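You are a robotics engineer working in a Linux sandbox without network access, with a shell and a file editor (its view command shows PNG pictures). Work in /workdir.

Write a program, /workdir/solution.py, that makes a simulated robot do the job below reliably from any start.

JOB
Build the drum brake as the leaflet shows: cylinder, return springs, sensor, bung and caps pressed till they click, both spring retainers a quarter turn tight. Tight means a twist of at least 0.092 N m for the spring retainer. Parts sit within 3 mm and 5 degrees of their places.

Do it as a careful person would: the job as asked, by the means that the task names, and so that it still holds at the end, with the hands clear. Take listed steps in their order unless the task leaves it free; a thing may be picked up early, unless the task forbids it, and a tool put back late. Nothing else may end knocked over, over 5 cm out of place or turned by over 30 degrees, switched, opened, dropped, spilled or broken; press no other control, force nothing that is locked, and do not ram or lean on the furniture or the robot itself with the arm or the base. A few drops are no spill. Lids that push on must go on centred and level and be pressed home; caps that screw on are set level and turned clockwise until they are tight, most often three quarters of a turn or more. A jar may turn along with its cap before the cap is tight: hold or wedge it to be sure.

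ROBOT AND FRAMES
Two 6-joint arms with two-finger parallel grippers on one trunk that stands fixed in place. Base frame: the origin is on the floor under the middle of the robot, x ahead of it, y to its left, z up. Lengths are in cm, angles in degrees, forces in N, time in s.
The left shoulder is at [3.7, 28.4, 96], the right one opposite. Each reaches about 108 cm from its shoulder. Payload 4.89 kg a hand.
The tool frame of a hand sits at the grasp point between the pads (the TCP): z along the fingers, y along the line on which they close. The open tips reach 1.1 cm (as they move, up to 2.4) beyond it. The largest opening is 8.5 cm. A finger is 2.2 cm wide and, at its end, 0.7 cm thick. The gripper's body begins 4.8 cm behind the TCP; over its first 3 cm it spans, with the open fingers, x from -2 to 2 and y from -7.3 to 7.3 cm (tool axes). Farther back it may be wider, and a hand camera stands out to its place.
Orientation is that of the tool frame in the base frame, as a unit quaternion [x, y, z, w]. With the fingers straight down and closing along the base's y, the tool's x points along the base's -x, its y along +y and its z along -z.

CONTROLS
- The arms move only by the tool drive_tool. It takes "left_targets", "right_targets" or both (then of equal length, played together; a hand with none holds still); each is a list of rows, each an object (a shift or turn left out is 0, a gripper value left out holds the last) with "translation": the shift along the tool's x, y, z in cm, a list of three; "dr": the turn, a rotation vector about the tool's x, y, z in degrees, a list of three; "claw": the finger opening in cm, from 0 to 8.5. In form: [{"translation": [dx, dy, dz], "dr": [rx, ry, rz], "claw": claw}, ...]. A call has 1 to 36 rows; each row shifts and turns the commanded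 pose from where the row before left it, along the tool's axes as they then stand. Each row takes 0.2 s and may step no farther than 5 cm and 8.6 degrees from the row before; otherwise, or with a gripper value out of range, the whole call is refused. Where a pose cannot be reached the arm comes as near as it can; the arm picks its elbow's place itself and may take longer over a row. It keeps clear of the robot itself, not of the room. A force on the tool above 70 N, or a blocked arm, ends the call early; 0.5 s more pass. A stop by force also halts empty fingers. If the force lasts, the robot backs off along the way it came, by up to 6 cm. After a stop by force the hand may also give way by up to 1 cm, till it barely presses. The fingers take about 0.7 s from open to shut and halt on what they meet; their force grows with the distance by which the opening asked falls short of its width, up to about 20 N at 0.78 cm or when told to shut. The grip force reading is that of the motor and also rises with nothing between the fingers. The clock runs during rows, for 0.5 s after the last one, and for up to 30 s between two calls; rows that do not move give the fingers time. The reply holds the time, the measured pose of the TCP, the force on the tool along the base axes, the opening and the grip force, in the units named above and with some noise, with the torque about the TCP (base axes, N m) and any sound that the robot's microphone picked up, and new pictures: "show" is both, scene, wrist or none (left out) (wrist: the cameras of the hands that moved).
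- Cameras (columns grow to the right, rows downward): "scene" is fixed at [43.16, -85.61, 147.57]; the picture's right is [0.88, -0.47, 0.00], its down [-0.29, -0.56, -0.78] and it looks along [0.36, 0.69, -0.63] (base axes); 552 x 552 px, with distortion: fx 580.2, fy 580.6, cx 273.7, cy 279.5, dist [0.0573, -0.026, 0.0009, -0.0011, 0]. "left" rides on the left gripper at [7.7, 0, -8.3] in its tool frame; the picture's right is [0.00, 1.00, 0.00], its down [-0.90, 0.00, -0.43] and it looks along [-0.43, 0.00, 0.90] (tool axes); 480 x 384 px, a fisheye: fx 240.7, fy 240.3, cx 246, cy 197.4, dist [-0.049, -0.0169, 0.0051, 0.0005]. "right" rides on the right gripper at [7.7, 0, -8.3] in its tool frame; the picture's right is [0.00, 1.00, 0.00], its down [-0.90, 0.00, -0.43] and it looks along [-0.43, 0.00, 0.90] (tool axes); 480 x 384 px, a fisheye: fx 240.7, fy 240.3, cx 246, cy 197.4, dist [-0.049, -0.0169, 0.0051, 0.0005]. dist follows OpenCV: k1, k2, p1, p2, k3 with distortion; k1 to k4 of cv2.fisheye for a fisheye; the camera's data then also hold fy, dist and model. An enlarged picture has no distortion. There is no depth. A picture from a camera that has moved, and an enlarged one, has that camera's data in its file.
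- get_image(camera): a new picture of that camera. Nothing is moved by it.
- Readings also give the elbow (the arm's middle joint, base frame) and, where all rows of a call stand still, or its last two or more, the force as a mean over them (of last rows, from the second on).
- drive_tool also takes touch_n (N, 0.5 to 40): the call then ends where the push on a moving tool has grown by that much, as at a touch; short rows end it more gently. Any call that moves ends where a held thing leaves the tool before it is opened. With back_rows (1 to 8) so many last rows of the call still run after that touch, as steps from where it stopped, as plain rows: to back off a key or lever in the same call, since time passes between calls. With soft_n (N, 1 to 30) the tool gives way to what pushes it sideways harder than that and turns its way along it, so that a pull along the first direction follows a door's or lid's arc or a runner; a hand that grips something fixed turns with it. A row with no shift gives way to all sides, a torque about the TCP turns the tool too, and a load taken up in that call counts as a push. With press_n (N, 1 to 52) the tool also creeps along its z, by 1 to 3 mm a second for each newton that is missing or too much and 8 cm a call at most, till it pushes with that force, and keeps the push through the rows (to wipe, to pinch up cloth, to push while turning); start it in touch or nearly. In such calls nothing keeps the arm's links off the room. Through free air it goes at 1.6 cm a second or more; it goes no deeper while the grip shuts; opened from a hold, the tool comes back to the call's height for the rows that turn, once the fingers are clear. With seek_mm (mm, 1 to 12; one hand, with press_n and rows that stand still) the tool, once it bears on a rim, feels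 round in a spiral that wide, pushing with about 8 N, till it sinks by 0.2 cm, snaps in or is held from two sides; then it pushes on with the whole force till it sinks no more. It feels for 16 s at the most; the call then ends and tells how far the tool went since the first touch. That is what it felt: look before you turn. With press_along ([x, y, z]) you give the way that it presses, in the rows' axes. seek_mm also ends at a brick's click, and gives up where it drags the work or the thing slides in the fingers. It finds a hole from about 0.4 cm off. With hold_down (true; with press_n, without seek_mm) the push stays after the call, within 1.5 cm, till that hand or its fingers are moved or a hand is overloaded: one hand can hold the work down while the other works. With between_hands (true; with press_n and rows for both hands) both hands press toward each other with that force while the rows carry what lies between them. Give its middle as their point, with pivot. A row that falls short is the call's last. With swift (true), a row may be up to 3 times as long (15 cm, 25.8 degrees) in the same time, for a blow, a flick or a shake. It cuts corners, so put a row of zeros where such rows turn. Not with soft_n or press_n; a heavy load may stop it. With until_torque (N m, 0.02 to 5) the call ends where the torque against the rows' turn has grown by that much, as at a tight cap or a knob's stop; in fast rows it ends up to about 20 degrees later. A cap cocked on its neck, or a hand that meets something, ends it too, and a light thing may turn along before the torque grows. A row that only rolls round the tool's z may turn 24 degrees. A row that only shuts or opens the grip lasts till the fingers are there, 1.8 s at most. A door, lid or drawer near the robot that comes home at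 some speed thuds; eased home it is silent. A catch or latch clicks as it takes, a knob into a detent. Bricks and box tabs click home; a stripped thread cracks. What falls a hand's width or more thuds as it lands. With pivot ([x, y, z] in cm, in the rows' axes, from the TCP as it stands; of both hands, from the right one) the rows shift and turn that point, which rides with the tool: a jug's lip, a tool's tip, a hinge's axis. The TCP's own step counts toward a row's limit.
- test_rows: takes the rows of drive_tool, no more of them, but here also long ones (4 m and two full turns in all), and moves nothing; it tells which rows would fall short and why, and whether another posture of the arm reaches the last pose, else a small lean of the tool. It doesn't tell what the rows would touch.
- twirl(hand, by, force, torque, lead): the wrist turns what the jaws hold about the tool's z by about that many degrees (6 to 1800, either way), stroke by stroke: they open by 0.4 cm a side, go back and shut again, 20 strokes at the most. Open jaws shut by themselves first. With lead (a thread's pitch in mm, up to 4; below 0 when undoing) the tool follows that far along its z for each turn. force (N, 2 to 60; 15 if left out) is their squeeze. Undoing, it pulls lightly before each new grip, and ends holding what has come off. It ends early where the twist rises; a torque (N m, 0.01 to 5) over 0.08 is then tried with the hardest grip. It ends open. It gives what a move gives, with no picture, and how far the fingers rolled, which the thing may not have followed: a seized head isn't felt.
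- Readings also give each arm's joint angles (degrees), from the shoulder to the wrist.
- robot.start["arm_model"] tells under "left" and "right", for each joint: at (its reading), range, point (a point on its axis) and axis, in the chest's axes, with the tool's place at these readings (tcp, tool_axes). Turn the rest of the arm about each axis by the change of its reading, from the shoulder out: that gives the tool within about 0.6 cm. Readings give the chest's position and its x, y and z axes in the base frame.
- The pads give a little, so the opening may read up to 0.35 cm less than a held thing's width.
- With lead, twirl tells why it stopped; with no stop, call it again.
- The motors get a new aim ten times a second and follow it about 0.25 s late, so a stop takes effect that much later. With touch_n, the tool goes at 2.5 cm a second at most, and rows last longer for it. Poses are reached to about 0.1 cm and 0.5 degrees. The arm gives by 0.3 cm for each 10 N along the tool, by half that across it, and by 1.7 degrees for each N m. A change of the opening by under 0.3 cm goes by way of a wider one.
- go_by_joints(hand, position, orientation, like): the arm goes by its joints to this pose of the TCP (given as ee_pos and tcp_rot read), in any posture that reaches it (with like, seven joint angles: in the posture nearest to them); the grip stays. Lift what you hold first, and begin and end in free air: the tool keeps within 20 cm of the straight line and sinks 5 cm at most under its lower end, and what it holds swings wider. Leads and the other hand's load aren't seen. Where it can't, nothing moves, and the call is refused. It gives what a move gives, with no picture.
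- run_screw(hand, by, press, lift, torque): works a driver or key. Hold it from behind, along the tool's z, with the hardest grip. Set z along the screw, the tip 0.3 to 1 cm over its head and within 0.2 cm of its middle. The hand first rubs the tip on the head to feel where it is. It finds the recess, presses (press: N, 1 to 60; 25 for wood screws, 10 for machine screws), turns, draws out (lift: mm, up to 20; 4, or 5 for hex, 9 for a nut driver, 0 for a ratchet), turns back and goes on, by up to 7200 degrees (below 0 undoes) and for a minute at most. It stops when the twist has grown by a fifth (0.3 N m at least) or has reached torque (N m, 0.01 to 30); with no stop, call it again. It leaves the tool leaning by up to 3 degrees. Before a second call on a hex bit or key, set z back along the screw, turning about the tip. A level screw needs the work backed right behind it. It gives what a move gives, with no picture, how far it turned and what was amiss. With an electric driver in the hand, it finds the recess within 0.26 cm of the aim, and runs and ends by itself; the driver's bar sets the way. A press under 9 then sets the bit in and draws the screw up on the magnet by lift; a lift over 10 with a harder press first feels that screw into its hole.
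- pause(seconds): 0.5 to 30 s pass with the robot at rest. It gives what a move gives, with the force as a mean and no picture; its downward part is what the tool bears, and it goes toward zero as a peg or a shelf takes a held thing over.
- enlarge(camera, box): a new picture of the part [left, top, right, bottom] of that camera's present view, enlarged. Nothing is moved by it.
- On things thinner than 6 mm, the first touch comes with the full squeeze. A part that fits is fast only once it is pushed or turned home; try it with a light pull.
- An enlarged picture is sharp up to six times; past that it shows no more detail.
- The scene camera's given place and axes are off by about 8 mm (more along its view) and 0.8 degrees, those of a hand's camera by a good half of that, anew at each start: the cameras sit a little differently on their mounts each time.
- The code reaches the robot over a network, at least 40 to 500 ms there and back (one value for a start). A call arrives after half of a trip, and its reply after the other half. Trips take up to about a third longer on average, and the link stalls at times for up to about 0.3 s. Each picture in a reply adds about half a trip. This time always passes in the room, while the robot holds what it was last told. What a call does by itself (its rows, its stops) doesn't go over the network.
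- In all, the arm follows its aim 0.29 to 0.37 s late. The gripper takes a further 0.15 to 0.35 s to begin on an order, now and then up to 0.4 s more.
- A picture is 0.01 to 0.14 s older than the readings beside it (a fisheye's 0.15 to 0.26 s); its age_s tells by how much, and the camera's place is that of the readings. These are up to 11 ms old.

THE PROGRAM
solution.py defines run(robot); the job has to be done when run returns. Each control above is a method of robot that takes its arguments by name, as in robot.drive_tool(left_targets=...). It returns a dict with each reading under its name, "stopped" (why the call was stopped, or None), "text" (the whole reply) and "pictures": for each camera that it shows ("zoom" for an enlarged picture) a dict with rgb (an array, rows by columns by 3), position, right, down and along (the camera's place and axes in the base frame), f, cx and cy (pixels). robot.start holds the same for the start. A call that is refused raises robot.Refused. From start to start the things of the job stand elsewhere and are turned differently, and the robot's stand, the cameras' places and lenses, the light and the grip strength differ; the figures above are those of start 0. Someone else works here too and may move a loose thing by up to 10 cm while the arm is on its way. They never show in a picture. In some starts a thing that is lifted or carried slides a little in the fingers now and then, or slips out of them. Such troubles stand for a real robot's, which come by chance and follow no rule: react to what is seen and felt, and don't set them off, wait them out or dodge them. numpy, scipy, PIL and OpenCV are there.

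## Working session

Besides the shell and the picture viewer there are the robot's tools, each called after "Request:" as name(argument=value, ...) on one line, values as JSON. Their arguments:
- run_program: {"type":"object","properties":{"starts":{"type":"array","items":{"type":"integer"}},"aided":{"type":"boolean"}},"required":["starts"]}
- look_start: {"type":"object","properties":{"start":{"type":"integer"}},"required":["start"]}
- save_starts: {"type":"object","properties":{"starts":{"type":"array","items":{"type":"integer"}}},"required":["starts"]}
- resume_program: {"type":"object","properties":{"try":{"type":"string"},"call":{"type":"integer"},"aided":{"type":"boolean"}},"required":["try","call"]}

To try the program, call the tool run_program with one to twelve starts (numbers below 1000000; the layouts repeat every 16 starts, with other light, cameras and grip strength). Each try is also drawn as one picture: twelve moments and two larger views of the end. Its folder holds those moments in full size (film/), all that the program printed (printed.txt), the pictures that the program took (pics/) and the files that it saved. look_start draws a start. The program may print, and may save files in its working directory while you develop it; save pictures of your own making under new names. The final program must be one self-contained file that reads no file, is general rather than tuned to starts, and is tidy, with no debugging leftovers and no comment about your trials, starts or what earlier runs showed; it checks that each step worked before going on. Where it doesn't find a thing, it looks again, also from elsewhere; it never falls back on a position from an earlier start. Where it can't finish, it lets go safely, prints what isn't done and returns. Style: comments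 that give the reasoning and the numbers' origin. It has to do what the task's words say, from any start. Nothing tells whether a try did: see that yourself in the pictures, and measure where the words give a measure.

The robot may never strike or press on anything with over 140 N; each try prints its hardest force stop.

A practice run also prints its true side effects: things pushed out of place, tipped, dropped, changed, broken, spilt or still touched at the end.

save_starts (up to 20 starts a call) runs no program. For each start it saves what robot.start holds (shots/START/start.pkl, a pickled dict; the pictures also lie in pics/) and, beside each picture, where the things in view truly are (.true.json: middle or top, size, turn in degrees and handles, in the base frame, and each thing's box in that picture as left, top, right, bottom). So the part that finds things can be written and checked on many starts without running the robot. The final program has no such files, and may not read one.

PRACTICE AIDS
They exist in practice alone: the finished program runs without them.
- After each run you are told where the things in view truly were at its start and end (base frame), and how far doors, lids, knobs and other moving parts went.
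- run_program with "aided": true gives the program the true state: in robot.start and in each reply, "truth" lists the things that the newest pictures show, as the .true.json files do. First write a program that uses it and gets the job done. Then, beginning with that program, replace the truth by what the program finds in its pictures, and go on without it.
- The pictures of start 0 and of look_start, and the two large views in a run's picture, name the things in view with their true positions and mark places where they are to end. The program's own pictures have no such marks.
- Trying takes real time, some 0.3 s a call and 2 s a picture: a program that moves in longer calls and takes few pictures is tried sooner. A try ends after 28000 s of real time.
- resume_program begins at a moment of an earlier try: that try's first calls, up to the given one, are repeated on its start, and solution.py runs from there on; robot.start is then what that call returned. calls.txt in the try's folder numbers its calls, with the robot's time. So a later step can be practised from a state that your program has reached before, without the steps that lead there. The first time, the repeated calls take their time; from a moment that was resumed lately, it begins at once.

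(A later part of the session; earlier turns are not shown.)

Request:
run_program(starts=[55,57,58,59,60,61,62,63], aided=true)

```text
start 55: the program ran to its end; ended at 2147 s after 855 calls; force stops 0; side effects: none; picture: runs/038_start55/film.png
truly, at the start (base frame, cm): brake piston middle [68.8, 24.8, 75.2], turned 167.0 degrees; brake piston middle [64.1, 17.6, 75.2], turned 49.0 degrees; silver brake shoe middle [82.4, 13.4, 75.9], turned -104.0 degrees; blue brake shoe middle [72.5, -11.8, 75.9], turned -107.0 degrees; adjuster strut middle [81.8, 38.9, 75.8], turned -99.0 degrees; yellow hold-down spring middle [85.7, -30.5, 76.1], turned 143.0 degrees; yellow hold-down spring middle [90.8, -14.4, 75.1], turned 98.0 degrees; handbrake lever middle [111.5, -35.8, 74.6], turned -57.0 degrees; adjuster pawl middle [61.4, -30.8, 74.3], turned 88.0 degrees; wheel cylinder middle [92.7, 49.4, 75.2], turned -11.0 degrees; red return spring middle [71.2, 40.6, 75.5], turned 74.0 degrees; green return spring middle [87.4, 35.8, 75.9], turned 95.0 degrees; spring retainer middle [78.0, -30.1, 75.4], turned -74.0 degrees; spring retainer middle [65.0, -48.6, 74.4], turned -106.0 degrees; white pivot cap middle [94.1, -21.2, 74.5], turned 50.0 degrees; white pivot cap middle [80.5, -24.4, 74.5], turned -33.0 degrees
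truly, at the end (base frame, cm): brake piston middle [89.3, -3.5, 79.1], turned -90.0 degrees; brake piston middle [89.3, 1.5, 79.1], turned 90.0 degrees; silver brake shoe middle [80.0, 5.3, 79.2], turned -90.0 degrees; blue brake shoe middle [80.0, -7.3, 79.2], turned -90.0 degrees; adjuster strut middle [83.4, -1.0, 79.4], turned -90.0 degrees; yellow hold-down spring middle [79.6, -10.2, 80.4], turned -124.0 degrees; yellow hold-down spring middle [79.7, 8.1, 80.4], turned -156.0 degrees; handbrake lever middle [80.6, -6.9, 79.9], turned -90.0 degrees; adjuster pawl middle [83.8, 5.1, 79.9], turned -90.0 degrees; wheel cylinder middle [89.3, -1.0, 78.4], turned -90.0 degrees; red return spring middle [86.1, -1.0, 79.5], turned 90.0 degrees; green return spring middle [73.9, -1.0, 79.5], turned -90.0 degrees; spring retainer middle [79.7, 8.2, 82.0], turned -72.0 degrees; spring retainer middle [79.7, -10.2, 82.0], turned -159.0 degrees; white pivot cap middle [85.3, -9.4, 81.1], turned 57.0 degrees; white pivot cap middle [85.3, 7.4, 81.0], turned 97.0 degrees

start 57: the program ran to its end; ended at 2147 s after 788 calls; force stops 0; side effects: none; picture: runs/038_start57/film.png
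truly, at the start (base frame, cm): brake piston middle [87.5, 42.3, 75.2], turned 138.0 degrees; brake piston middle [100.1, 38.9, 75.3], turned 88.0 degrees; silver brake shoe middle [79.7, 14.3, 75.9], turned -84.0 degrees; blue brake shoe middle [86.8, -28.9, 75.9], turned -92.0 degrees; adjuster strut middle [82.9, 27.8, 75.8], turned 136.0 degrees; yellow hold-down spring middle [76.8, -46.8, 76.1], turned -138.0 degrees; yellow hold-down spring middle [72.4, -44.2, 76.1], turned -111.0 degrees; handbrake lever middle [86.9, -56.4, 74.6], turned 123.0 degrees; adjuster pawl middle [86.8, -42.9, 75.3], turned 170.0 degrees; wheel cylinder middle [62.2, 28.2, 76.1], turned -104.0 degrees; red return spring middle [66.4, 6.8, 74.9], turned 92.0 degrees; green return spring middle [100.2, 31.4, 74.9], turned 91.0 degrees; spring retainer middle [76.4, -56.0, 74.4], turned 41.0 degrees; spring retainer middle [63.4, -34.5, 75.0], turned -128.0 degrees; white pivot cap middle [93.4, -38.2, 75.5], turned 76.0 degrees; white pivot cap middle [62.3, -5.9, 74.5], turned -175.0 degrees
truly, at the end (base frame, cm): brake piston middle [89.3, -8.6, 79.1], turned -90.0 degrees; brake piston middle [89.3, -3.5, 79.1], turned 90.0 degrees; silver brake shoe middle [80.0, 0.3, 79.2], turned -90.0 degrees; blue brake shoe middle [80.1, -12.4, 79.2], turned -90.0 degrees; adjuster strut middle [83.5, -6.0, 79.4], turned -90.0 degrees; yellow hold-down spring middle [79.7, -15.2, 80.4], turned -22.0 degrees; yellow hold-down spring middle [79.6, 3.2, 80.4], turned -11.0 degrees; handbrake lever middle [80.7, -12.0, 79.9], turned -90.0 degrees; adjuster pawl middle [83.7, 0.2, 79.9], turned -91.0 degrees; wheel cylinder middle [89.3, -6.0, 78.4], turned -90.0 degrees; red return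 spring middle [86.1, -6.0, 79.5], turned 90.0 degrees; green return spring middle [73.9, -6.0, 79.5], turned -90.0 degrees; spring retainer middle [79.7, -15.2, 82.0], turned -11.0 degrees; spring retainer middle [79.7, 3.2, 82.0], turned 117.0 degrees; white pivot cap middle [85.3, 2.3, 81.0], turned 96.0 degrees; white pivot cap middle [85.3, -14.4, 81.0], turned 173.0 degrees

start 58: the program ran to its end; ended at 2006 s after 818 calls; force stops 0; side effects: none; picture: runs/038_start58/film.png
truly, at the start (base frame, cm): brake piston middle [66.1, 14.0, 75.2], turned 144.0 degrees; brake piston middle [75.7, 52.0, 75.2], turned -177.0 degrees; silver brake shoe middle [80.4, 23.7, 75.9], turned 96.0 degrees; blue brake shoe middle [74.1, -13.0, 75.9], turned -97.0 degrees; adjuster strut middle [95.1, 46.0, 75.5], turned 65.0 degrees; yellow hold-down spring middle [97.6, -3.7, 75.1], turned -150.0 degrees; yellow hold-down spring middle [59.4, -15.2, 75.1], turned -23.0 degrees; handbrake lever middle [87.4, -32.1, 75.6], turned 24.0 degrees; adjuster pawl middle [95.2, -19.2, 74.3], turned 9.0 degrees; wheel cylinder middle [85.5, 40.5, 77.1], turned -84.0 degrees; red return spring middle [102.5, 27.5, 74.5], turned 23.0 degrees; green return spring middle [64.8, 47.5, 75.1], turned -146.0 degrees; spring retainer middle [71.9, -44.1, 74.4], turned -27.0 degrees; spring retainer middle [75.5, -34.6, 75.4], turned -172.0 degrees; white pivot cap middle [97.0, -44.0, 74.5], turned 45.0 degrees; white pivot cap middle [69.1, -22.3, 74.5], turned -162.0 degrees
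truly, at the end (base frame, cm): brake piston middle [89.3, 6.5, 79.1], turned 90.0 degrees; brake piston middle [89.3, 1.5, 79.1], turned -89.0 degrees; silver brake shoe middle [80.0, 10.3, 79.2], turned -90.0 degrees; blue brake shoe middle [80.0, -2.4, 79.2], turned -90.0 degrees; adjuster strut middle [83.5, 3.9, 79.4], turned -91.0 degrees; yellow hold-down spring middle [79.7, 13.1, 80.4], turned -119.0 degrees; yellow hold-down spring middle [79.6, -5.3, 80.4], turned 49.0 degrees; handbrake lever middle [80.6, -2.0, 79.9], turned -91.0 degrees; adjuster pawl middle [83.8, 10.1, 79.9], turned -89.0 degrees; wheel cylinder middle [89.3, 4.0, 78.4], turned 90.0 degrees; red return spring middle [86.1, 4.0, 79.5], turned 90.0 degrees; green return spring middle [73.9, 4.0, 79.5], turned 90.0 degrees; spring retainer middle [79.7, -5.2, 82.0], turned -83.0 degrees; spring retainer middle [79.7, 13.2, 82.0], turned 117.0 degrees; white pivot cap middle [85.3, 12.3, 81.0], turned 136.0 degrees; white pivot cap middle [85.2, -4.5, 81.0], turned 171.0 degrees

start 59: the program ran to its end; ended at 1840 s after 721 calls; force stops 0; side effects: none; picture: runs/038_start59/film.png
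truly, at the start (base frame, cm): brake piston middle [65.9, 5.5, 75.2], turned -33.0 degrees; brake piston middle [59.4, 21.1, 75.2], turned 74.0 degrees; silver brake shoe middle [81.5, 6.4, 75.9], turned -109.0 degrees; blue brake shoe middle [70.0, -25.7, 75.9], turned -88.0 degrees; adjuster strut middle [74.1, 29.1, 76.5], turned 88.0 degrees; yellow hold-down spring middle [73.8, -34.9, 75.1], turned -72.0 degrees; yellow hold-down spring middle [87.8, -45.8, 76.1], turned 4.0 degrees; handbrake lever middle [76.6, -63.3, 74.6], turned -56.0 degrees; adjuster pawl middle [91.0, -23.3, 74.3], turned 61.0 degrees; wheel cylinder middle [61.2, 31.6, 76.1], turned -103.0 degrees; red return spring middle [95.9, 32.5, 75.8], turned 12.0 degrees; green return spring middle [98.0, 20.5, 74.9], turned 77.0 degrees; spring retainer middle [90.4, -33.2, 74.4], turned -108.0 degrees; spring retainer middle [61.6, -49.4, 74.4], turned 68.0 degrees; white pivot cap middle [64.3, -44.4, 75.5], turned -4.0 degrees; white pivot cap middle [73.4, -43.9, 75.5], turned -89.0 degrees
truly, at the end (base frame, cm): brake piston middle [89.3, -8.5, 79.1], turned 90.0 degrees; brake piston middle [89.3, -13.5, 79.1], turned -90.0 degrees; silver brake shoe middle [80.0, -4.7, 79.2], turned -90.0 degrees; blue brake shoe middle [80.0, -17.3, 79.2], turned -90.0 degrees; adjuster strut middle [83.5, -11.1, 79.4], turned -90.0 degrees; yellow hold-down spring middle [79.7, -1.9, 80.4], turned -122.0 degrees; yellow hold-down spring middle [79.8, -20.2, 80.4], turned 61.0 degrees; handbrake lever middle [80.6, -16.9, 79.9], turned -90.0 degrees; adjuster pawl middle [83.8, -4.9, 79.9], turned -88.0 degrees; wheel cylinder middle [89.3, -11.0, 78.4], turned 90.0 degrees; red return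 spring middle [86.1, -11.0, 79.5], turned 90.0 degrees; green return spring middle [73.9, -11.0, 79.5], turned 90.0 degrees; spring retainer middle [79.7, -1.8, 82.0], turned -179.0 degrees; spring retainer middle [79.7, -20.2, 82.0], turned -11.0 degrees; white pivot cap middle [85.3, -2.7, 81.0], turned 99.0 degrees; white pivot cap middle [85.3, -19.4, 81.0], turned 140.0 degrees

start 60: the program ran to its end; ended at 1877 s after 753 calls; force stops 0; side effects: none; picture: runs/038_start60/film.png
truly, at the start (base frame, cm): brake piston middle [67.1, 21.6, 75.2], turned 89.0 degrees; brake piston middle [77.8, 38.8, 76.2], turned -146.0 degrees; silver brake shoe middle [90.6, 12.8, 75.9], turned -104.0 degrees; blue brake shoe middle [71.8, -19.4, 75.9], turned 48.0 degrees; adjuster strut middle [83.1, 31.0, 76.1], turned 96.0 degrees; yellow hold-down spring middle [97.1, -22.2, 75.1], turned 101.0 degrees; yellow hold-down spring middle [66.2, -40.5, 75.1], turned 72.0 degrees; handbrake lever middle [77.8, -38.9, 75.6], turned -67.0 degrees; adjuster pawl middle [95.7, -46.4, 75.5], turned -154.0 degrees; wheel cylinder middle [66.2, 35.9, 76.1], turned -129.0 degrees; red return spring middle [105.8, 30.6, 74.9], turned 93.0 degrees; green return spring middle [94.5, 29.2, 75.9], turned -80.0 degrees; spring retainer middle [87.2, -42.9, 75.4], turned 19.0 degrees; spring retainer middle [100.5, -31.2, 74.4], turned 83.0 degrees; white pivot cap middle [68.4, -53.0, 74.5], turned -76.0 degrees; white pivot cap middle [87.1, -56.8, 74.5], turned -149.0 degrees
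truly, at the end (base frame, cm): brake piston middle [94.3, -3.5, 79.1], turned 90.0 degrees; brake piston middle [94.3, -8.5, 79.1], turned -90.0 degrees; silver brake shoe middle [85.0, 0.3, 79.2], turned -90.0 degrees; blue brake shoe middle [85.1, -12.3, 79.2], turned -90.0 degrees; adjuster strut middle [88.5, -6.0, 79.4], turned -89.0 degrees; yellow hold-down spring middle [84.7, 3.1, 80.4], turned -157.0 degrees; yellow hold-down spring middle [84.7, -15.2, 80.4], turned 157.0 degrees; handbrake lever middle [85.7, -11.9, 79.9], turned -90.0 degrees; adjuster pawl middle [88.8, 0.1, 79.9], turned -88.0 degrees; wheel cylinder middle [94.3, -6.0, 78.4], turned 90.0 degrees; red return spring middle [91.1, -6.0, 79.5], turned 90.0 degrees; green return spring middle [78.9, -6.0, 79.5], turned -90.0 degrees; spring retainer middle [84.7, -15.2, 82.0], turned -52.0 degrees; spring retainer middle [84.7, 3.2, 82.0], turned 3.0 degrees; white pivot cap middle [90.3, 2.3, 81.0], turned 25.0 degrees; white pivot cap middle [90.3, -14.4, 81.0], turned -152.0 degrees

start 61: the program ran to its end; ended at 2179 s after 891 calls; force stops 0; side effects: none; picture: runs/038_start61/film.png
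truly, at the start (base frame, cm): brake piston middle [61.7, 25.1, 75.2], turned -82.0 degrees; brake piston middle [70.1, 39.8, 76.2], turned -82.0 degrees; silver brake shoe middle [84.5, 17.5, 75.9], turned -85.0 degrees; blue brake shoe middle [80.9, -23.0, 75.9], turned 76.0 degrees; adjuster strut middle [64.4, 44.8, 75.5], turned -90.0 degrees; yellow hold-down spring middle [71.3, -47.4, 74.7], turned -13.0 degrees; yellow hold-down spring middle [70.3, -38.0, 76.1], turned 33.0 degrees; handbrake lever middle [73.2, -53.3, 74.6], turned 64.0 degrees; adjuster pawl middle [62.3, -48.1, 74.3], turned -103.0 degrees; wheel cylinder middle [99.2, 41.9, 76.1], turned 130.0 degrees; red return spring middle [76.8, 43.0, 75.8], turned 96.0 degrees; green return spring middle [82.0, 33.1, 76.2], turned 166.0 degrees; spring retainer middle [87.7, -54.8, 74.4], turned -135.0 degrees; spring retainer middle [71.0, -10.8, 74.4], turned 89.0 degrees; white pivot cap middle [98.0, -47.8, 74.5], turned -55.0 degrees; white pivot cap middle [62.7, -23.5, 74.5], turned 78.0 degrees
truly, at the end (base frame, cm): brake piston middle [89.3, 1.5, 79.1], turned 90.0 degrees; brake piston middle [89.3, -3.5, 79.1], turned -90.0 degrees; silver brake shoe middle [80.0, 5.3, 79.2], turned -90.0 degrees; blue brake shoe middle [80.0, -7.3, 79.2], turned -90.0 degrees; adjuster strut middle [83.5, -1.0, 79.4], turned -90.0 degrees; yellow hold-down spring middle [79.6, -10.2, 80.4], turned -142.0 degrees; yellow hold-down spring middle [79.7, 8.1, 80.4], turned 130.0 degrees; handbrake lever middle [80.6, -7.0, 79.9], turned -90.0 degrees; adjuster pawl middle [83.8, 5.1, 79.9], turned -88.0 degrees; wheel cylinder middle [89.3, -1.0, 78.4], turned 90.0 degrees; red return spring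 middle [86.1, -1.0, 79.5], turned -90.0 degrees; green return spring middle [73.9, -1.0, 79.5], turned 90.0 degrees; spring retainer middle [79.7, -10.2, 82.0], turned 169.0 degrees; spring retainer middle [79.7, 8.2, 82.0], turned -43.0 degrees; white pivot cap middle [85.3, 7.3, 81.0], turned -137.0 degrees; white pivot cap middle [85.2, -9.4, 81.0], turned 81.0 degrees

start 62: the program ran to its end; ended at 1972 s after 730 calls; force stops 0; side effects: none; picture: runs/038_start62/film.png
truly, at the start (base frame, cm): brake piston middle [88.7, 42.7, 75.2], turned -116.0 degrees; brake piston middle [71.5, 37.5, 76.2], turned 76.0 degrees; silver brake shoe middle [72.6, 6.9, 75.9], turned -83.0 degrees; blue brake shoe middle [88.8, -23.6, 75.9], turned -87.0 degrees; adjuster strut middle [80.4, 26.8, 76.7], turned 5.0 degrees; yellow hold-down spring middle [66.8, -6.8, 75.1], turned 159.0 degrees; yellow hold-down spring middle [62.7, -29.0, 75.1], turned -87.0 degrees; handbrake lever middle [108.0, -34.0, 74.6], turned 22.0 degrees; adjuster pawl middle [90.4, -40.8, 75.3], turned -112.0 degrees; wheel cylinder middle [70.1, 18.3, 76.1], turned 60.0 degrees; red return spring middle [64.4, 39.3, 75.1], turned -107.0 degrees; green return spring middle [78.5, 35.7, 75.5], turned 111.0 degrees; spring retainer middle [73.7, -19.5, 74.4], turned 155.0 degrees; spring retainer middle [66.3, -34.4, 75.0], turned -6.0 degrees; white pivot cap middle [100.8, -52.4, 74.5], turned 5.0 degrees; white pivot cap middle [78.8, -46.0, 75.5], turned 97.0 degrees
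truly, at the end (base frame, cm): brake piston middle [89.3, -8.6, 79.1], turned -91.0 degrees; brake piston middle [89.3, -3.5, 79.1], turned 90.0 degrees; silver brake shoe middle [80.1, 0.3, 79.2], turned -90.0 degrees; blue brake shoe middle [80.0, -12.4, 79.2], turned -90.0 degrees; adjuster strut middle [83.5, -6.0, 79.4], turned -90.0 degrees; yellow hold-down spring middle [79.7, 3.1, 80.4], turned -111.0 degrees; yellow hold-down spring middle [79.7, -15.2, 80.4], turned -12.0 degrees; handbrake lever middle [80.6, -12.0, 79.9], turned -90.0 degrees; adjuster pawl middle [83.8, 0.1, 79.9], turned -89.0 degrees; wheel cylinder middle [89.3, -6.0, 78.4], turned 90.0 degrees; red return spring middle [86.1, -6.0, 79.5], turned -90.0 degrees; green return spring middle [73.9, -6.0, 79.5], turned 90.0 degrees; spring retainer middle [79.7, 3.2, 82.0], turned 30.0 degrees; spring retainer middle [79.7, -15.2, 82.0], turned -166.0 degrees; white pivot cap middle [85.3, 2.3, 81.0], turned 62.0 degrees; white pivot cap middle [85.3, -14.5, 81.0], turned 120.0 degrees

start 63: the program ran to its end; ended at 1013 s after 425 calls; force stops 0; side effects: db sensor on the floor; picture: runs/038_start63/film.png
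truly, at the start (base frame, cm): brake piston middle [70.4, 33.8, 76.2], turned 175.0 degrees; brake piston middle [90.1, 42.6, 75.2], turned -139.0 degrees; silver brake shoe middle [80.5, 13.7, 75.9], turned -82.0 degrees; blue brake shoe middle [76.9, -24.0, 75.9], turned 93.0 degrees; adjuster strut middle [98.8, 26.6, 74.8], turned 101.0 degrees; yellow hold-down spring middle [81.5, -39.1, 76.1], turned 24.0 degrees; handbrake lever middle [96.7, -37.8, 74.6], turned 18.0 degrees; adjuster pawl middle [75.4, -57.9, 74.3], turned 6.0 degrees; wheel cylinder middle [61.8, 31.6, 76.1], turned 117.0 degrees; red return spring middle [79.6, 35.1, 75.9], turned -40.0 degrees; green return spring middle [96.1, 7.7, 74.9], turned -107.0 degrees; spring retainer middle [90.5, -49.1, 75.4], turned -149.0 degrees; spring retainer middle [67.0, -15.3, 74.4], turned 73.0 degrees; white pivot cap middle [71.0, -44.9, 75.5], turned -154.0 degrees; white pivot cap middle [78.6, -52.2, 74.5], turned -69.0 degrees; orange speed sensor middle [62.7, 16.4, 76.0], turned 53.0 degrees
truly, at the end (base frame, cm): brake piston middle [89.3, -3.5, 79.1], turned 90.0 degrees; brake piston middle [89.3, -8.5, 79.1], turned -90.0 degrees; silver brake shoe middle [80.5, 13.7, 75.9], turned -82.0 degrees; blue brake shoe middle [76.7, -29.5, 75.9], turned 92.0 degrees; adjuster strut middle [98.8, 26.6, 74.8], turned 101.0 degrees; yellow hold-down spring middle [98.0, -11.8, 75.1], turned -54.0 degrees; yellow hold-down spring middle [81.5, -39.1, 76.1], turned 24.0 degrees; handbrake lever middle [96.7, -37.8, 74.6], turned 18.0 degrees; adjuster pawl middle [75.4, -57.9, 74.3], turned 6.0 degrees; wheel cylinder middle [89.3, -6.0, 78.4], turned 89.0 degrees; red return spring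 middle [79.6, 35.1, 75.9], turned -40.0 degrees; green return spring middle [96.1, 7.7, 74.9], turned -107.0 degrees; spring retainer middle [90.5, -49.1, 75.4], turned -149.0 degrees; spring retainer middle [67.0, -15.3, 74.4], turned 73.0 degrees; white pivot cap middle [71.0, -44.9, 75.5], turned -154.0 degrees; white pivot cap middle [78.6, -52.2, 74.5], turned -69.0 degrees
```

```bash
cd /workdir; ./sm 038 170; sed -n '/== bung/,$p' runs/038_start63/log.txt | cut -c1-200 | head -60
```

```text
--- runs/038_start55
== wheel cylinder 156 422.9 pic 73
 ## 196 542.4 snap 3 (right hand): it sank and bears again, or is held from two sides
== blue shoe 315 850.5 pic 108
 ## 335 905.3 3 (right hand): it sank and bears again, or is held from two sides
== green return spring 422 1145.7 pic 134
!! TROUBLE 424 1151.5 pic 135 ['pick'] [([87.19, 37.09, 81.82]), ([83.85, -2.57, 89.84])] truly [[89.4, 33.6, 75.9]]
green return spring: it is not where it was seen
== pivot cap 704 1841.8 pic 199
 ## 736 1905.3 pop None 8.56 3.49
 ## 742 1924.3 pop None 0.04 3.49
!! TROUBLE 742 1924.3 pic 203 [] [([85.19, 7.42, 86.46]), ([ 58. , -55.88, 104.03])] truly [[85.2, 7.4, 81.1]]
pivot cap: it did not click
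 ## 773 1984.9 pop None 3.48 8.53
 pawl 0.61 [ 4.67 2.77 -0.26]
!! TROUBLE 782 2001.5 pic 211 [] [([84.21, 5.15, 90.35]), ([ 57.85, -56. , 103.82])] truly [[85.3, 7.5, 81.1]]
pivot cap: the pawl under it is not flat
 ## 793 2020.5 pop None 1.49 8.53
 pawl 0.63 [ 2.73 3.82 -0.51]
!! TROUBLE 815 2065.9 pic 219 [] [([84.22, 5.19, 90.36]), ([ 57.89, -56. , 104.03])] truly [[85.3, 7.4, 81.1]]
pivot cap: the pawl under it is not flat
 ## 826 2084.0 pop None 1.49 8.53
 ## 840 2118.6 pop None 3.47 8.53
 pawl 0.64 [-0.18 0.39 -0.96]
The brake is built.
== END 855 2146.7 cpu 148.66 MB 281
--- runs/038_start57
== piston 220 625.4 pic 89
!! TROUBLE 222 631.8 pic 90 ['pick'] [([87.05, 43.65, 81.07]), ([ 57.83, -56.01, 103.64])] truly [[94.6, 45.0, 75.3], [89.3, -3.4, 79.1]]
piston: it is not where it was seen
== blue shoe 339 947.2 pic 119
 ## 357 1005.6 3 (right hand): it sank and bears again, or is held from two sides
== pawl 614 1662.2 pic 181
 ## 641 1743.2 8 (left hand): the held thing left the tool
!! TROUBLE 641 1743.2 pic 187 ['inspect', 'travel', 'move', 'drive'] [([76.88, 9.78, 87.05]), ([ 58.03, -55.88, 104.13])] truly [[87.2, 7.1, 74.6]]
pawl: it slipped out of the fingers
== pivot cap 753 2064.4 pic 215
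 pawl 0.66 [ 1.41 0.54 -2.05]
The brake is built.
== END 788 2146.2 cpu 148.93 MB 276
--- runs/038_start58
 sweep 51
== pivot cap 787 1932.5 pic 239
 pawl 0.63 [1.78 1.39 0.23]
The brake is built.
== END 818 2005.8 cpu 159.82 MB 283
--- runs/038_start59
== wheel cylinder 135 359.8 pic 63
!! TROUBLE 142 380.7 pic 64 ['pick', 'move', 'drive'] [([ 57.98, 55.83, 104.18]), ([61.28, 31.18, 80.86])] truly [[61.7, 32.1, 76.1]]
wheel cylinder: it slipped out of the fingers
 ## 144 381.6 1 (right hand): the held thing left the tool
== piston 173 454.8 pic 72
!! TROUBLE 179 471.0 pic 73 ['pick', 'move', 'drive'] [([67.35, 4.82, 80.13]), ([ 91.7 , -12.37, 88.85])] truly [[67.0, 5.0, 75.3], [59.4, 21.1, 75.2]]
piston: it slipped out of the fingers
 ## 181 471.9 1 (left hand): the held thing left the tool
== green return spring 426 1118.7 pic 128
time_s: 1168.5
left_ee_pos: [70.38, -10.94, 93.03]
left_tcp_rot: [0.346, 0.758, -0.241, 0.498]
left_wrist_force: [0.6, 0.1, -0.5]
left_torque: [0.0, 0.01, 0.02]
left_gripper_width: 1.13
left_gripper_force: 20.9
left_joint angles: [22.9, 48.3, 0.0, 93.8, 206.7, 64.9, -10.0]
left_elbow: [34.83, 29.18, 124.24]
right_ee_pos: [77.83, -24.75, 94.17]
right_tcp_rot: [0.351, 0.756, 0.238, -0.498]
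right_wrist_force: [-0.5, -0.5, 0.2]
right_torque: [0.0, 0.01, -0.02]
right_gripper_width: 2.64
right_gripper_force: 0.2
right_joint angles: [-8.9, 77.7, 0.0, 1.6, 18.9, 52.4, 18.5]
right_elbow: [47.26, -47.8, 105.23]
right hand out of reach, approached as far as the arm can: row 17 (row 17: joint 3 at its end (1 is at the shoulder); short by 1.3 cm and 0.0 degrees)
right joints allow a turn about the tool's z of: [150.0, -190.0]
chest position: [0.01, 0.02, 96.0]
chest axes: [[1.0, 0.0001, -0.0001], [-0.0001, 1.0, 0.0001], [0.0001, -0.0001, 1.0]] [ 81.31 -24.05 94.25] [[-0.25 0.77 -0.59]
 [ 0.29 0.64 0.71]
 [ 0.92 0.01 -0.39]] [[-0.26 0.76 0.59]
 [ 0.28 0.64 -0.71]
 [-0.92 -0.02 -0.39]]
!! TROUBLE 440 1168.5 pic 131 ['hand_over', 'travel'] [([ 70.38, -10.94, 93.03]), ([ 77.83, -24.75, 94.17])] truly [[72.2, -13.0, 91.1]]
green return spring: the right arm did not arrive: it fell short
== pivot cap 688 1768.0 pic 188
 pawl 0.65 [1.63 0.46 0.45]
The brake is built.
== END 721 1839.6 cpu 131.23 MB 278
--- runs/038_start60
 sweep 63
== pivot cap 691 1728.2 pic 199
 ## 711 1778.2 pop None 8.53 3.45
== pivot cap 720 1796.6 pic 205
 pawl 0.65 [1.12 0.59 0.27]
The brake is built.
== END 753 1876.8 cpu 136.82 MB 282
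--- runs/038_start61
== bung 250 652.9 pic 86
 ## 262 689.2 15 (right hand): the held thing left the tool
!! TROUBLE 262 689.2 pic 89 ['bring', 'travel', 'move', 'drive'] [([ 58.17, 56.07, 104.35]), ([75.75, -1.58, 87.79])] truly []
bung: it slipped out of the fingers
 sweep 93
== pivot cap 758 1874.8 pic 213
 ## 765 1891.7 18 (right hand): the held thing left the tool
!! TROUBLE 765 1891.7 pic 214 ['inspect', 'travel', 'move', 'drive'] [([ 57.86, 55.99, 104.13]), ([ 85.47, -27.01, 83.55])] truly [[69.0, -15.2, 74.7], [85.2, -9.4, 81.0]
pivot cap: it slipped out of the fingers
 sweep 226
 pawl 0.67 [1.38 0.52 0.86]
The brake is built.
== END 891 2178.8 cpu 155.76 MB 286
--- runs/038_start62
== piston 196 552.1 pic 77
!! TROUBLE 219 626.1 pic 83 ['pick'] [([ 58.02, 56.14, 103.99]), ([87.18, 11.12, 80.61])] truly [[97.5, 16.4, 75.3], [89.3, -3.5, 79.1]]
piston: it is not where it was seen
== lever 624 1685.0 pic 176
!! TROUBLE 642 1746.8 pic 182 ['inspect'] [([ 57.59, 56. , 103.84]), ([ 73.45, -11.04, 91.91])] truly [[73.1, -11.3, 88.0]]
lever: it could not be made out in the fingers
lever: it slipped out of the fingers
 ## 648 1763.8 3 (right hand): the held thing left the tool
== pivot cap 696 1886.4 pic 196
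 pawl 0.65 [ 1.25 0.65 -0.77]
The brake is built.
== END 730 1971.8 cpu 139.14 MB 281
--- runs/038_start63
== wheel cylinder 136 347.9 pic 63
 ## 155 398.2 snap 3 (left hand): it sank and bears again, or is held from two sides
== sensor 274 693.4 pic 92
 ## 287 730.6 12 (left hand): the held thing left the tool
!! TROUBLE 287 730.6 pic 95 ['bring', 'travel', 'move', 'drive'] [([78.99, -1.28, 86.69]), ([ 57.97, -55.9 , 104.12])] truly []
sensor: it slipped out of the fingers
 ## 309 782.1 thud, thud 15 (right hand): the held thing left the tool
!! TROUBLE 309 782.1 pic 102 ['inspect', 'travel', 'move', 'drive'] [([ 57.79, 56. , 103.99]), ([ 73.46, -11.02, 89.76])] truly []
sensor: it slipped out of the fingers
 sweep 106
 sweep 118
 sweep 130
 sweep 142
Stopped: no sensor was found. Not fitted: sensor, blue shoe, silver shoe, strut, red return spring, green return spring, hold-down spring, hold-down spring, spring retain
== END 425 1012.6 cpu 126.5 MB 273
== bung 247 634.5 pic 86
  pre right [ 0.01 -0.01 -1.  ] 3.31 0.0 0.75 1.0 0.04 0.02
  insp 0.68 0.63 0.72 [-0.05  0.    0.01] [-0.54  1.17 -0.14] w 1.31
  step seat
  slid 0.01 0.71 0.74
   down [-0.    0.    0.45] [-0.3  0.6 -0.4] 
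   p6 [0.01 0.01 0.37] [-1.9 -0.7  5. ] 
  ## 268 681.9 snap None 8.52 1.31
   p12 [0.01 0.   0.01] [-2.7 -2.1  9.8] CLICK
  check 0.7 [-0.04 -0.02  0.04] [ 1.26 -0.76 -0.  ]
== sensor 274 693.4 pic 92
  pre left [-0.   -0.01 -1.  ] 3.61 0.0 0.81 1.0 0.06 0.07
  insp 0.62 0.61 0.94 [-0.08  0.07  0.03] [-0.69 -0.05 -0.06] w 1.6
  step seat
  ## 287 730.6  stopped in row 12 (left hand): the held thing left the tool; the commanded pose is now the measured one 0.0 8.54
!! TROUBLE 287 730.6 pic 95 ['bring', 'travel', 'move', 'drive'] [array([78.99, -1.28, 86.69]), array([ 57.97, -55.9 , 104.12])] truly []
sensor: it slipped out of the fingers
  follow 95 sensor 0.86 -> pivot ca 0.13 [79.12  0.97 77.9 ] 0.52
  follow 99 sensor 0.47 -> sensor 0.67 [78.82  2.2  77.91] 0.01
  pre right [-0.08  0.26 -0.96] 5.1 0.0 0.89 1.0 0.04 0.03
  ## 309 782.1 thud, thud stopped in row 15 (right hand): the held thing left the tool; the commanded pose is now the measured one 0.0 0.01
!! TROUBLE 309 782.1 pic 102 ['inspect', 'travel', 'move', 'drive'] [array([ 57.79,  56.  , 103.99]), array([ 73.46, -11.02,  89.76])] truly []
sensor: it slipped out of the fingers
  follow 102 sensor 0.67 -> sensor -0.1 [73.81 -8.5  78.32] -0.02
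  sweep 106
  sweep 118
  sweep 130
  sweep 142
Stopped: no sensor was found. Not fitted: sensor, blue shoe, silver shoe, strut, red return spring, green return spring, hold-down spring, hold-down spring, spring retainer, spring retainer, pawl, lev
   tilts [('e piston', 39), ('e piston', 13), ('er strut', 150), ('ter pawl', 11)]
== END 425 1012.6 cpu 126.5 MB 273
```

```bash
cd /workdir; grep -B1 -h "slipped out" runs/0{2,3}*/log.txt | grep TROUBLE | sed 's/array//g; s/  */ /g' | cut -c1-230; grep -c . /dev/null; sed -n 1,75p src/c_shapes.py
```

```text
!! TROUBLE 391 1030.8 pic 122 ['inspect', 'travel', 'move', 'drive'] [([75.31, 6.32, 88.1 ]), ([ 57.94, -42.04, 103.97])] truly [[78.9, 17.5, 74.5]]
!! TROUBLE 581 1456.4 pic 164 ['inspect', 'travel', 'move', 'drive'] [([ 57.88, 41.96, 104.27]), ([ 81.26, -17.14, 87.12])] truly [[94.1, -13.9, 74.7]]
!! TROUBLE 145 421.0 pic 64 ['inspect', 'travel', 'move', 'drive'] [([86.19, 30.45, 84.84]), ([ 58.12, -42.04, 103.98])] truly [[95.0, 48.9, 75.2]]
!! TROUBLE 276 750.4 pic 106 ['inspect', 'travel', 'move', 'drive'] [([ 58.11, 41.99, 103.93]), ([67.12, 4.76, 86.43])] truly [[63.0, 11.5, 75.3], [89.3, -3.5, 79.2]]
!! TROUBLE 365 991.3 pic 119 ['inspect', 'travel', 'move', 'drive'] [([78.41, 0.77, 89.72]), ([ 57.65, -41.95, 103.43])] truly [[76.6, 15.0, 74.9]]
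!! TROUBLE 211 553.3 pic 80 ['inspect', 'travel', 'move', 'drive'] [([85.26, 38.73, 83.19]), ([ 57.94, -42. , 103.64])] truly [[88.7, 43.8, 75.3], [89.3, -3.5, 79.1]]
!! TROUBLE 373 1037.1 pic 118 ['inspect', 'travel', 'move', 'drive'] [([81.35, 22.66, 88.87]), ([ 57.82, -42.03, 104.04])] truly [[84.6, 25.0, 74.9]]
!! TROUBLE 531 1463.2 pic 157 ['inspect', 'travel', 'move', 'drive'] [([66.94, -1.47, 86.45]), ([ 57.78, -42. , 103.98])] truly [[79.7, 13.2, 80.4], [59.0, -12.7, 74.7]]
!! TROUBLE 672 1796.8 pic 187 ['inspect', 'travel', 'move', 'drive'] [([ 57.86, 42.06, 103.99]), ([ 89.65, -15.55, 83.66])] truly [[91.6, -21.1, 74.6]]
!! TROUBLE 522 1491.4 pic 151 ['inspect', 'travel', 'move', 'drive'] [([ 57.93, 56.12, 103.92]), ([71.19, 2.8 , 86.75])] truly [[73.8, 7.0, 74.5]]
!! TROUBLE 1101 2940.9 pic 223 ['inspect', 'travel', 'move', 'drive'] [([ 57.73, 55.89, 104.22]), ([ 73.98, -21.73, 86.61])] truly [[74.1, -28.6, 74.5], [85.3, -2.7, 81.1]]
!! TROUBLE 393 1042.3 pic 127 ['pick', 'move', 'drive'] [([79.34, 29.83, 80.54]), ([83.35, -8.64, 97.66])] truly [[79.8, 29.6, 76.3]]
!! TROUBLE 437 1132.1 pic 136 ['inspect', 'travel', 'move', 'drive'] [([80.53, 8.5 , 87.63]), ([ 57.69, -55.8 , 103.9 ])] truly [[84.3, 14.3, 74.8]]
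!! TROUBLE 275 761.4 pic 92 ['pick', 'move', 'drive'] [([ 57.83, 55.88, 104.12]), ([75.04, 6.66, 79.45])] truly [[89.3, -8.4, 79.1], [77.8, 6.7, 75.2]]
!! TROUBLE 419 1112.7 pic 125 ['inspect', 'travel', 'move', 'drive'] [([78.44, 7.59, 86.35]), ([ 57.97, -56.07, 103.68])] truly [[78.0, 12.3, 75.1]]
!! TROUBLE 934 2328.1 pic 11 ['bring', 'flatten_pawl', 'move', 'drive'] [([ 57.96, 56.07, 104. ]), ([84.79, 6.86, 83.52])] truly [[87.8, -51.7, 74.5], [83.1, 8.0, 80.0]]
!! TROUBLE 641 1743.2 pic 187 ['inspect', 'travel', 'move', 'drive'] [([76.88, 9.78, 87.05]), ([ 58.03, -55.88, 104.13])] truly [[87.2, 7.1, 74.6]]
!! TROUBLE 142 380.7 pic 64 ['pick', 'move', 'drive'] [([ 57.98, 55.83, 104.18]), ([61.28, 31.18, 80.86])] truly [[61.7, 32.1, 76.1]]
!! TROUBLE 179 471.0 pic 73 ['pick', 'move', 'drive'] [([67.35, 4.82, 80.13]), ([ 91.7 , -12.37, 88.85])] truly [[67.0, 5.0, 75.3], [59.4, 21.1, 75.2]]
!! TROUBLE 262 689.2 pic 89 ['bring', 'travel', 'move', 'drive'] [([ 58.17, 56.07, 104.35]), ([75.75, -1.58, 87.79])] truly []
!! TROUBLE 765 1891.7 pic 214 ['inspect', 'travel', 'move', 'drive'] [([ 57.86, 55.99, 104.13]), ([ 85.47, -27.01, 83.55])] truly [[69.0, -15.2, 74.7], [85.2, -9.4, 81.0]]
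!! TROUBLE 287 730.6 pic 95 ['bring', 'travel', 'move', 'drive'] [([78.99, -1.28, 86.69]), ([ 57.97, -55.9 , 104.12])] truly []
!! TROUBLE 309 782.1 pic 102 ['inspect', 'travel', 'move', 'drive'] [([ 57.79, 56. , 103.99]), ([ 73.46, -11.02, 89.76])] truly []
0


# ---------------------------------------------------------------------------- the brake

# The brake's frame is that of the leaflet's top view: its origin is in the middle of the backing
# plate's face, x points to the blue shoe and y to the cylinder. Places on the shoes are those of
# the blue one; the silver one is its mirror image.
SLOT, BOSS, BUNG_HOLE, CABLE_POST = (0, 8.8), (-4.6, -1.4), (0, -4.2), (3.6, -4.6)
HOLD_PIN, STRUT_PIN, PIVOT_PIN = (9.2, -0.8), (7.2, 3.0), (8.4, 4.8)
RED_HOLE, GREEN_HOLE = (6.1, 5.6), (5.2, -6.6)
PLATE_RADIUS, HUB_TOP = 12.5, 0.15
PADS, WEB = 0.3, 2.27    # heights of the pads that bear the shoes, and of a seated shoe's web
BENCH, TRAY = -3.0, -2.0  # the plate stands on a pedestal
BENCH_FRONT, BENCH_HALF = -22.5, 65
SOCKETS = (-32.7, -7), (41.3, 11.2)  # on the trays, for the sensor and the bung


def mirrored(place, side):
    return side * place[0], place[1]


def sided(loop, side):
    """An outline on the blue side (1) or its mirror image (-1), still anticlockwise."""
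    return (np.array(loop) * (side, 1))[::side]


def plate_body():
    slot = Slab(arc((0, 0), 12.15, 0, 360)[:-1], -0.4, 0, [(*BUNG_HOLE, 0.67)])
    slot.loops.append(np.array([(-1.25, -0.63), (-1.25, 0.63), (1.25, 0.63), (1.25, -0.63)]) + SLOT)
    cable = [(-3.9, -5.0, 0.3), (-2.2, -5.9, 0.55), (0, -6.2, 0.7), (1.9, -5.8, 0.8), (3.3, -4.9, 0.8)]
    return Body([
        slot, ring(0, 0, -0.4, 0.6, 12.15, PLATE_RADIUS - 0.04), rod((0, 0, 0), (0, 0, HUB_TOP), 1.2),
        *[ring(x, y, 0, 0.22, 0.27, 0.53) for x in (-1.7, 1.7) for y in (-1.7, 1.7)],
        *[Slab(sided(band(10.17, 11.5, -80, 66), side), 0, PADS) for side in (1, -1)],
        *[peg(*mirrored(HOLD_PIN, side), 0, 5.2, 0.2) for side in (1, -1)],
        ring(*BOSS, 0, 1.15, 0.475, 0.98), Box((-1.2, 1.2), (-10.4, -8.4), (0, 2.85)),
        rod((*CABLE_POST, 0), (*CABLE_POST, WEB), 0.6), peg(*CABLE_POST, WEB, 3.52, 0.24),
        *[rod(a, b, 0.3) for a, b in zip(cable, cable[1:])]], step=0.2)


def trays_body():
    """The two trays that are screwed down beside the plate, with their rests and sockets."""
    rests = [(-40.5, 10.8, 0.4, 0.7, 1.12), (-34.5, 10.8, 0.4, 0.7, 1.12), (-41.8, 5, 0.4, 0.7, 1.12),
             (-33.2, 5, 0.4, 0.7, 1.12), (-44.1, -1, 0.6, 0.8, 1.55), (-30.9, -1, 0.6, 0.8, 1.55),
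             (-41, -6.05, 1.7, 0.24, 0.8), (-41, -7.95, 1.7, 0.24, 0.8), (37, 5.4, 0.5, 0.8, 0.85),
             (-44, -13, 0.2, 0.62, 0.95), (-31, -13, 0.2, 0.62, 0.95)]
    for x in (-41.5, -33.5):
        rests += [(x, -11.8, 0.92, 0.2, 1.8), (x, -14.2, 0.92, 0.2, 1.8), (x, -13, 0.92, 1, 0.7)]
    solids = [Box((x - a, x + a), (y - b, y + b), (TRAY, TRAY + h)) for x, y, a, b, h in rests]
    solids += [ring(*SOCKETS[0], TRAY, TRAY + 1.5, 0.49, 0.78), ring(*SOCKETS[1], TRAY, TRAY + 0.82, 0.68, 0.98)]
    for left, right in ((-45.95, -29.05), (29.05, 43.95)):
        solids.append(Box((left, right), (-16.5, 14.35), (BENCH, TRAY)))
        solids += [ring(x, y, TRAY, TRAY + 0.1, 0.15, 0.3) for x in (left + 0.65, right - 0.65) for y in (-15.9, 13.7)]
    return Body(solids, step=0.2)


def shoe_body(side):
    def ends(radius):  # the web is cut off straight, at the anchor and at the piston
        return -np.degrees(np.arccos(1.25 / radius)), np.degrees(np.arccos(4.5 / radius))

    web = np.vstack([arc((0, 0), 10.75, *ends(10.75)), arc((0, 0), 6.8, *ends(6.8)[::-1])])
    holes = [(*mirrored(at, side), r) for at, r in ((HOLD_PIN, 0.26), (RED_HOLE, 0.3), (GREEN_HOLE, 0.3))]
    top = WEB - PADS
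    return Body([Slab(sided(web, side), top - 0.34, top, holes),
                 Slab(sided(band(10.75, 10.98, -78, 62.8), side), 0, 3.56),
                 Slab(sided(band(10.98, 11.4, -66, 52), side), 0.04, 3.53),
                 peg(*mirrored(STRUT_PIN, side), top, 2.82 if side > 0 else 3.55, 0.23),
                 peg(*mirrored(PIVOT_PIN, side), top, 3.88, 0.28)], step=0.15)


def cylinder_body():
    barrel = [(0.97, -2.5), (1.05, -2.6), (1.35, -2.6), (1.35, 2.6), (1.05, 2.6), (0.97, 2.5)]
    return Body([Turned(barrel, (0, 0, 2.9), X), rod((-0.6, 0, 2.9), (0.6, 0, 2.9), 1.35),
                 Box((-1.7, 1.7), (-1, 1), (0.68, 1.8)), Box((-1.2, 1.2), (-0.58, 0.58), (0, 0.75))])
```

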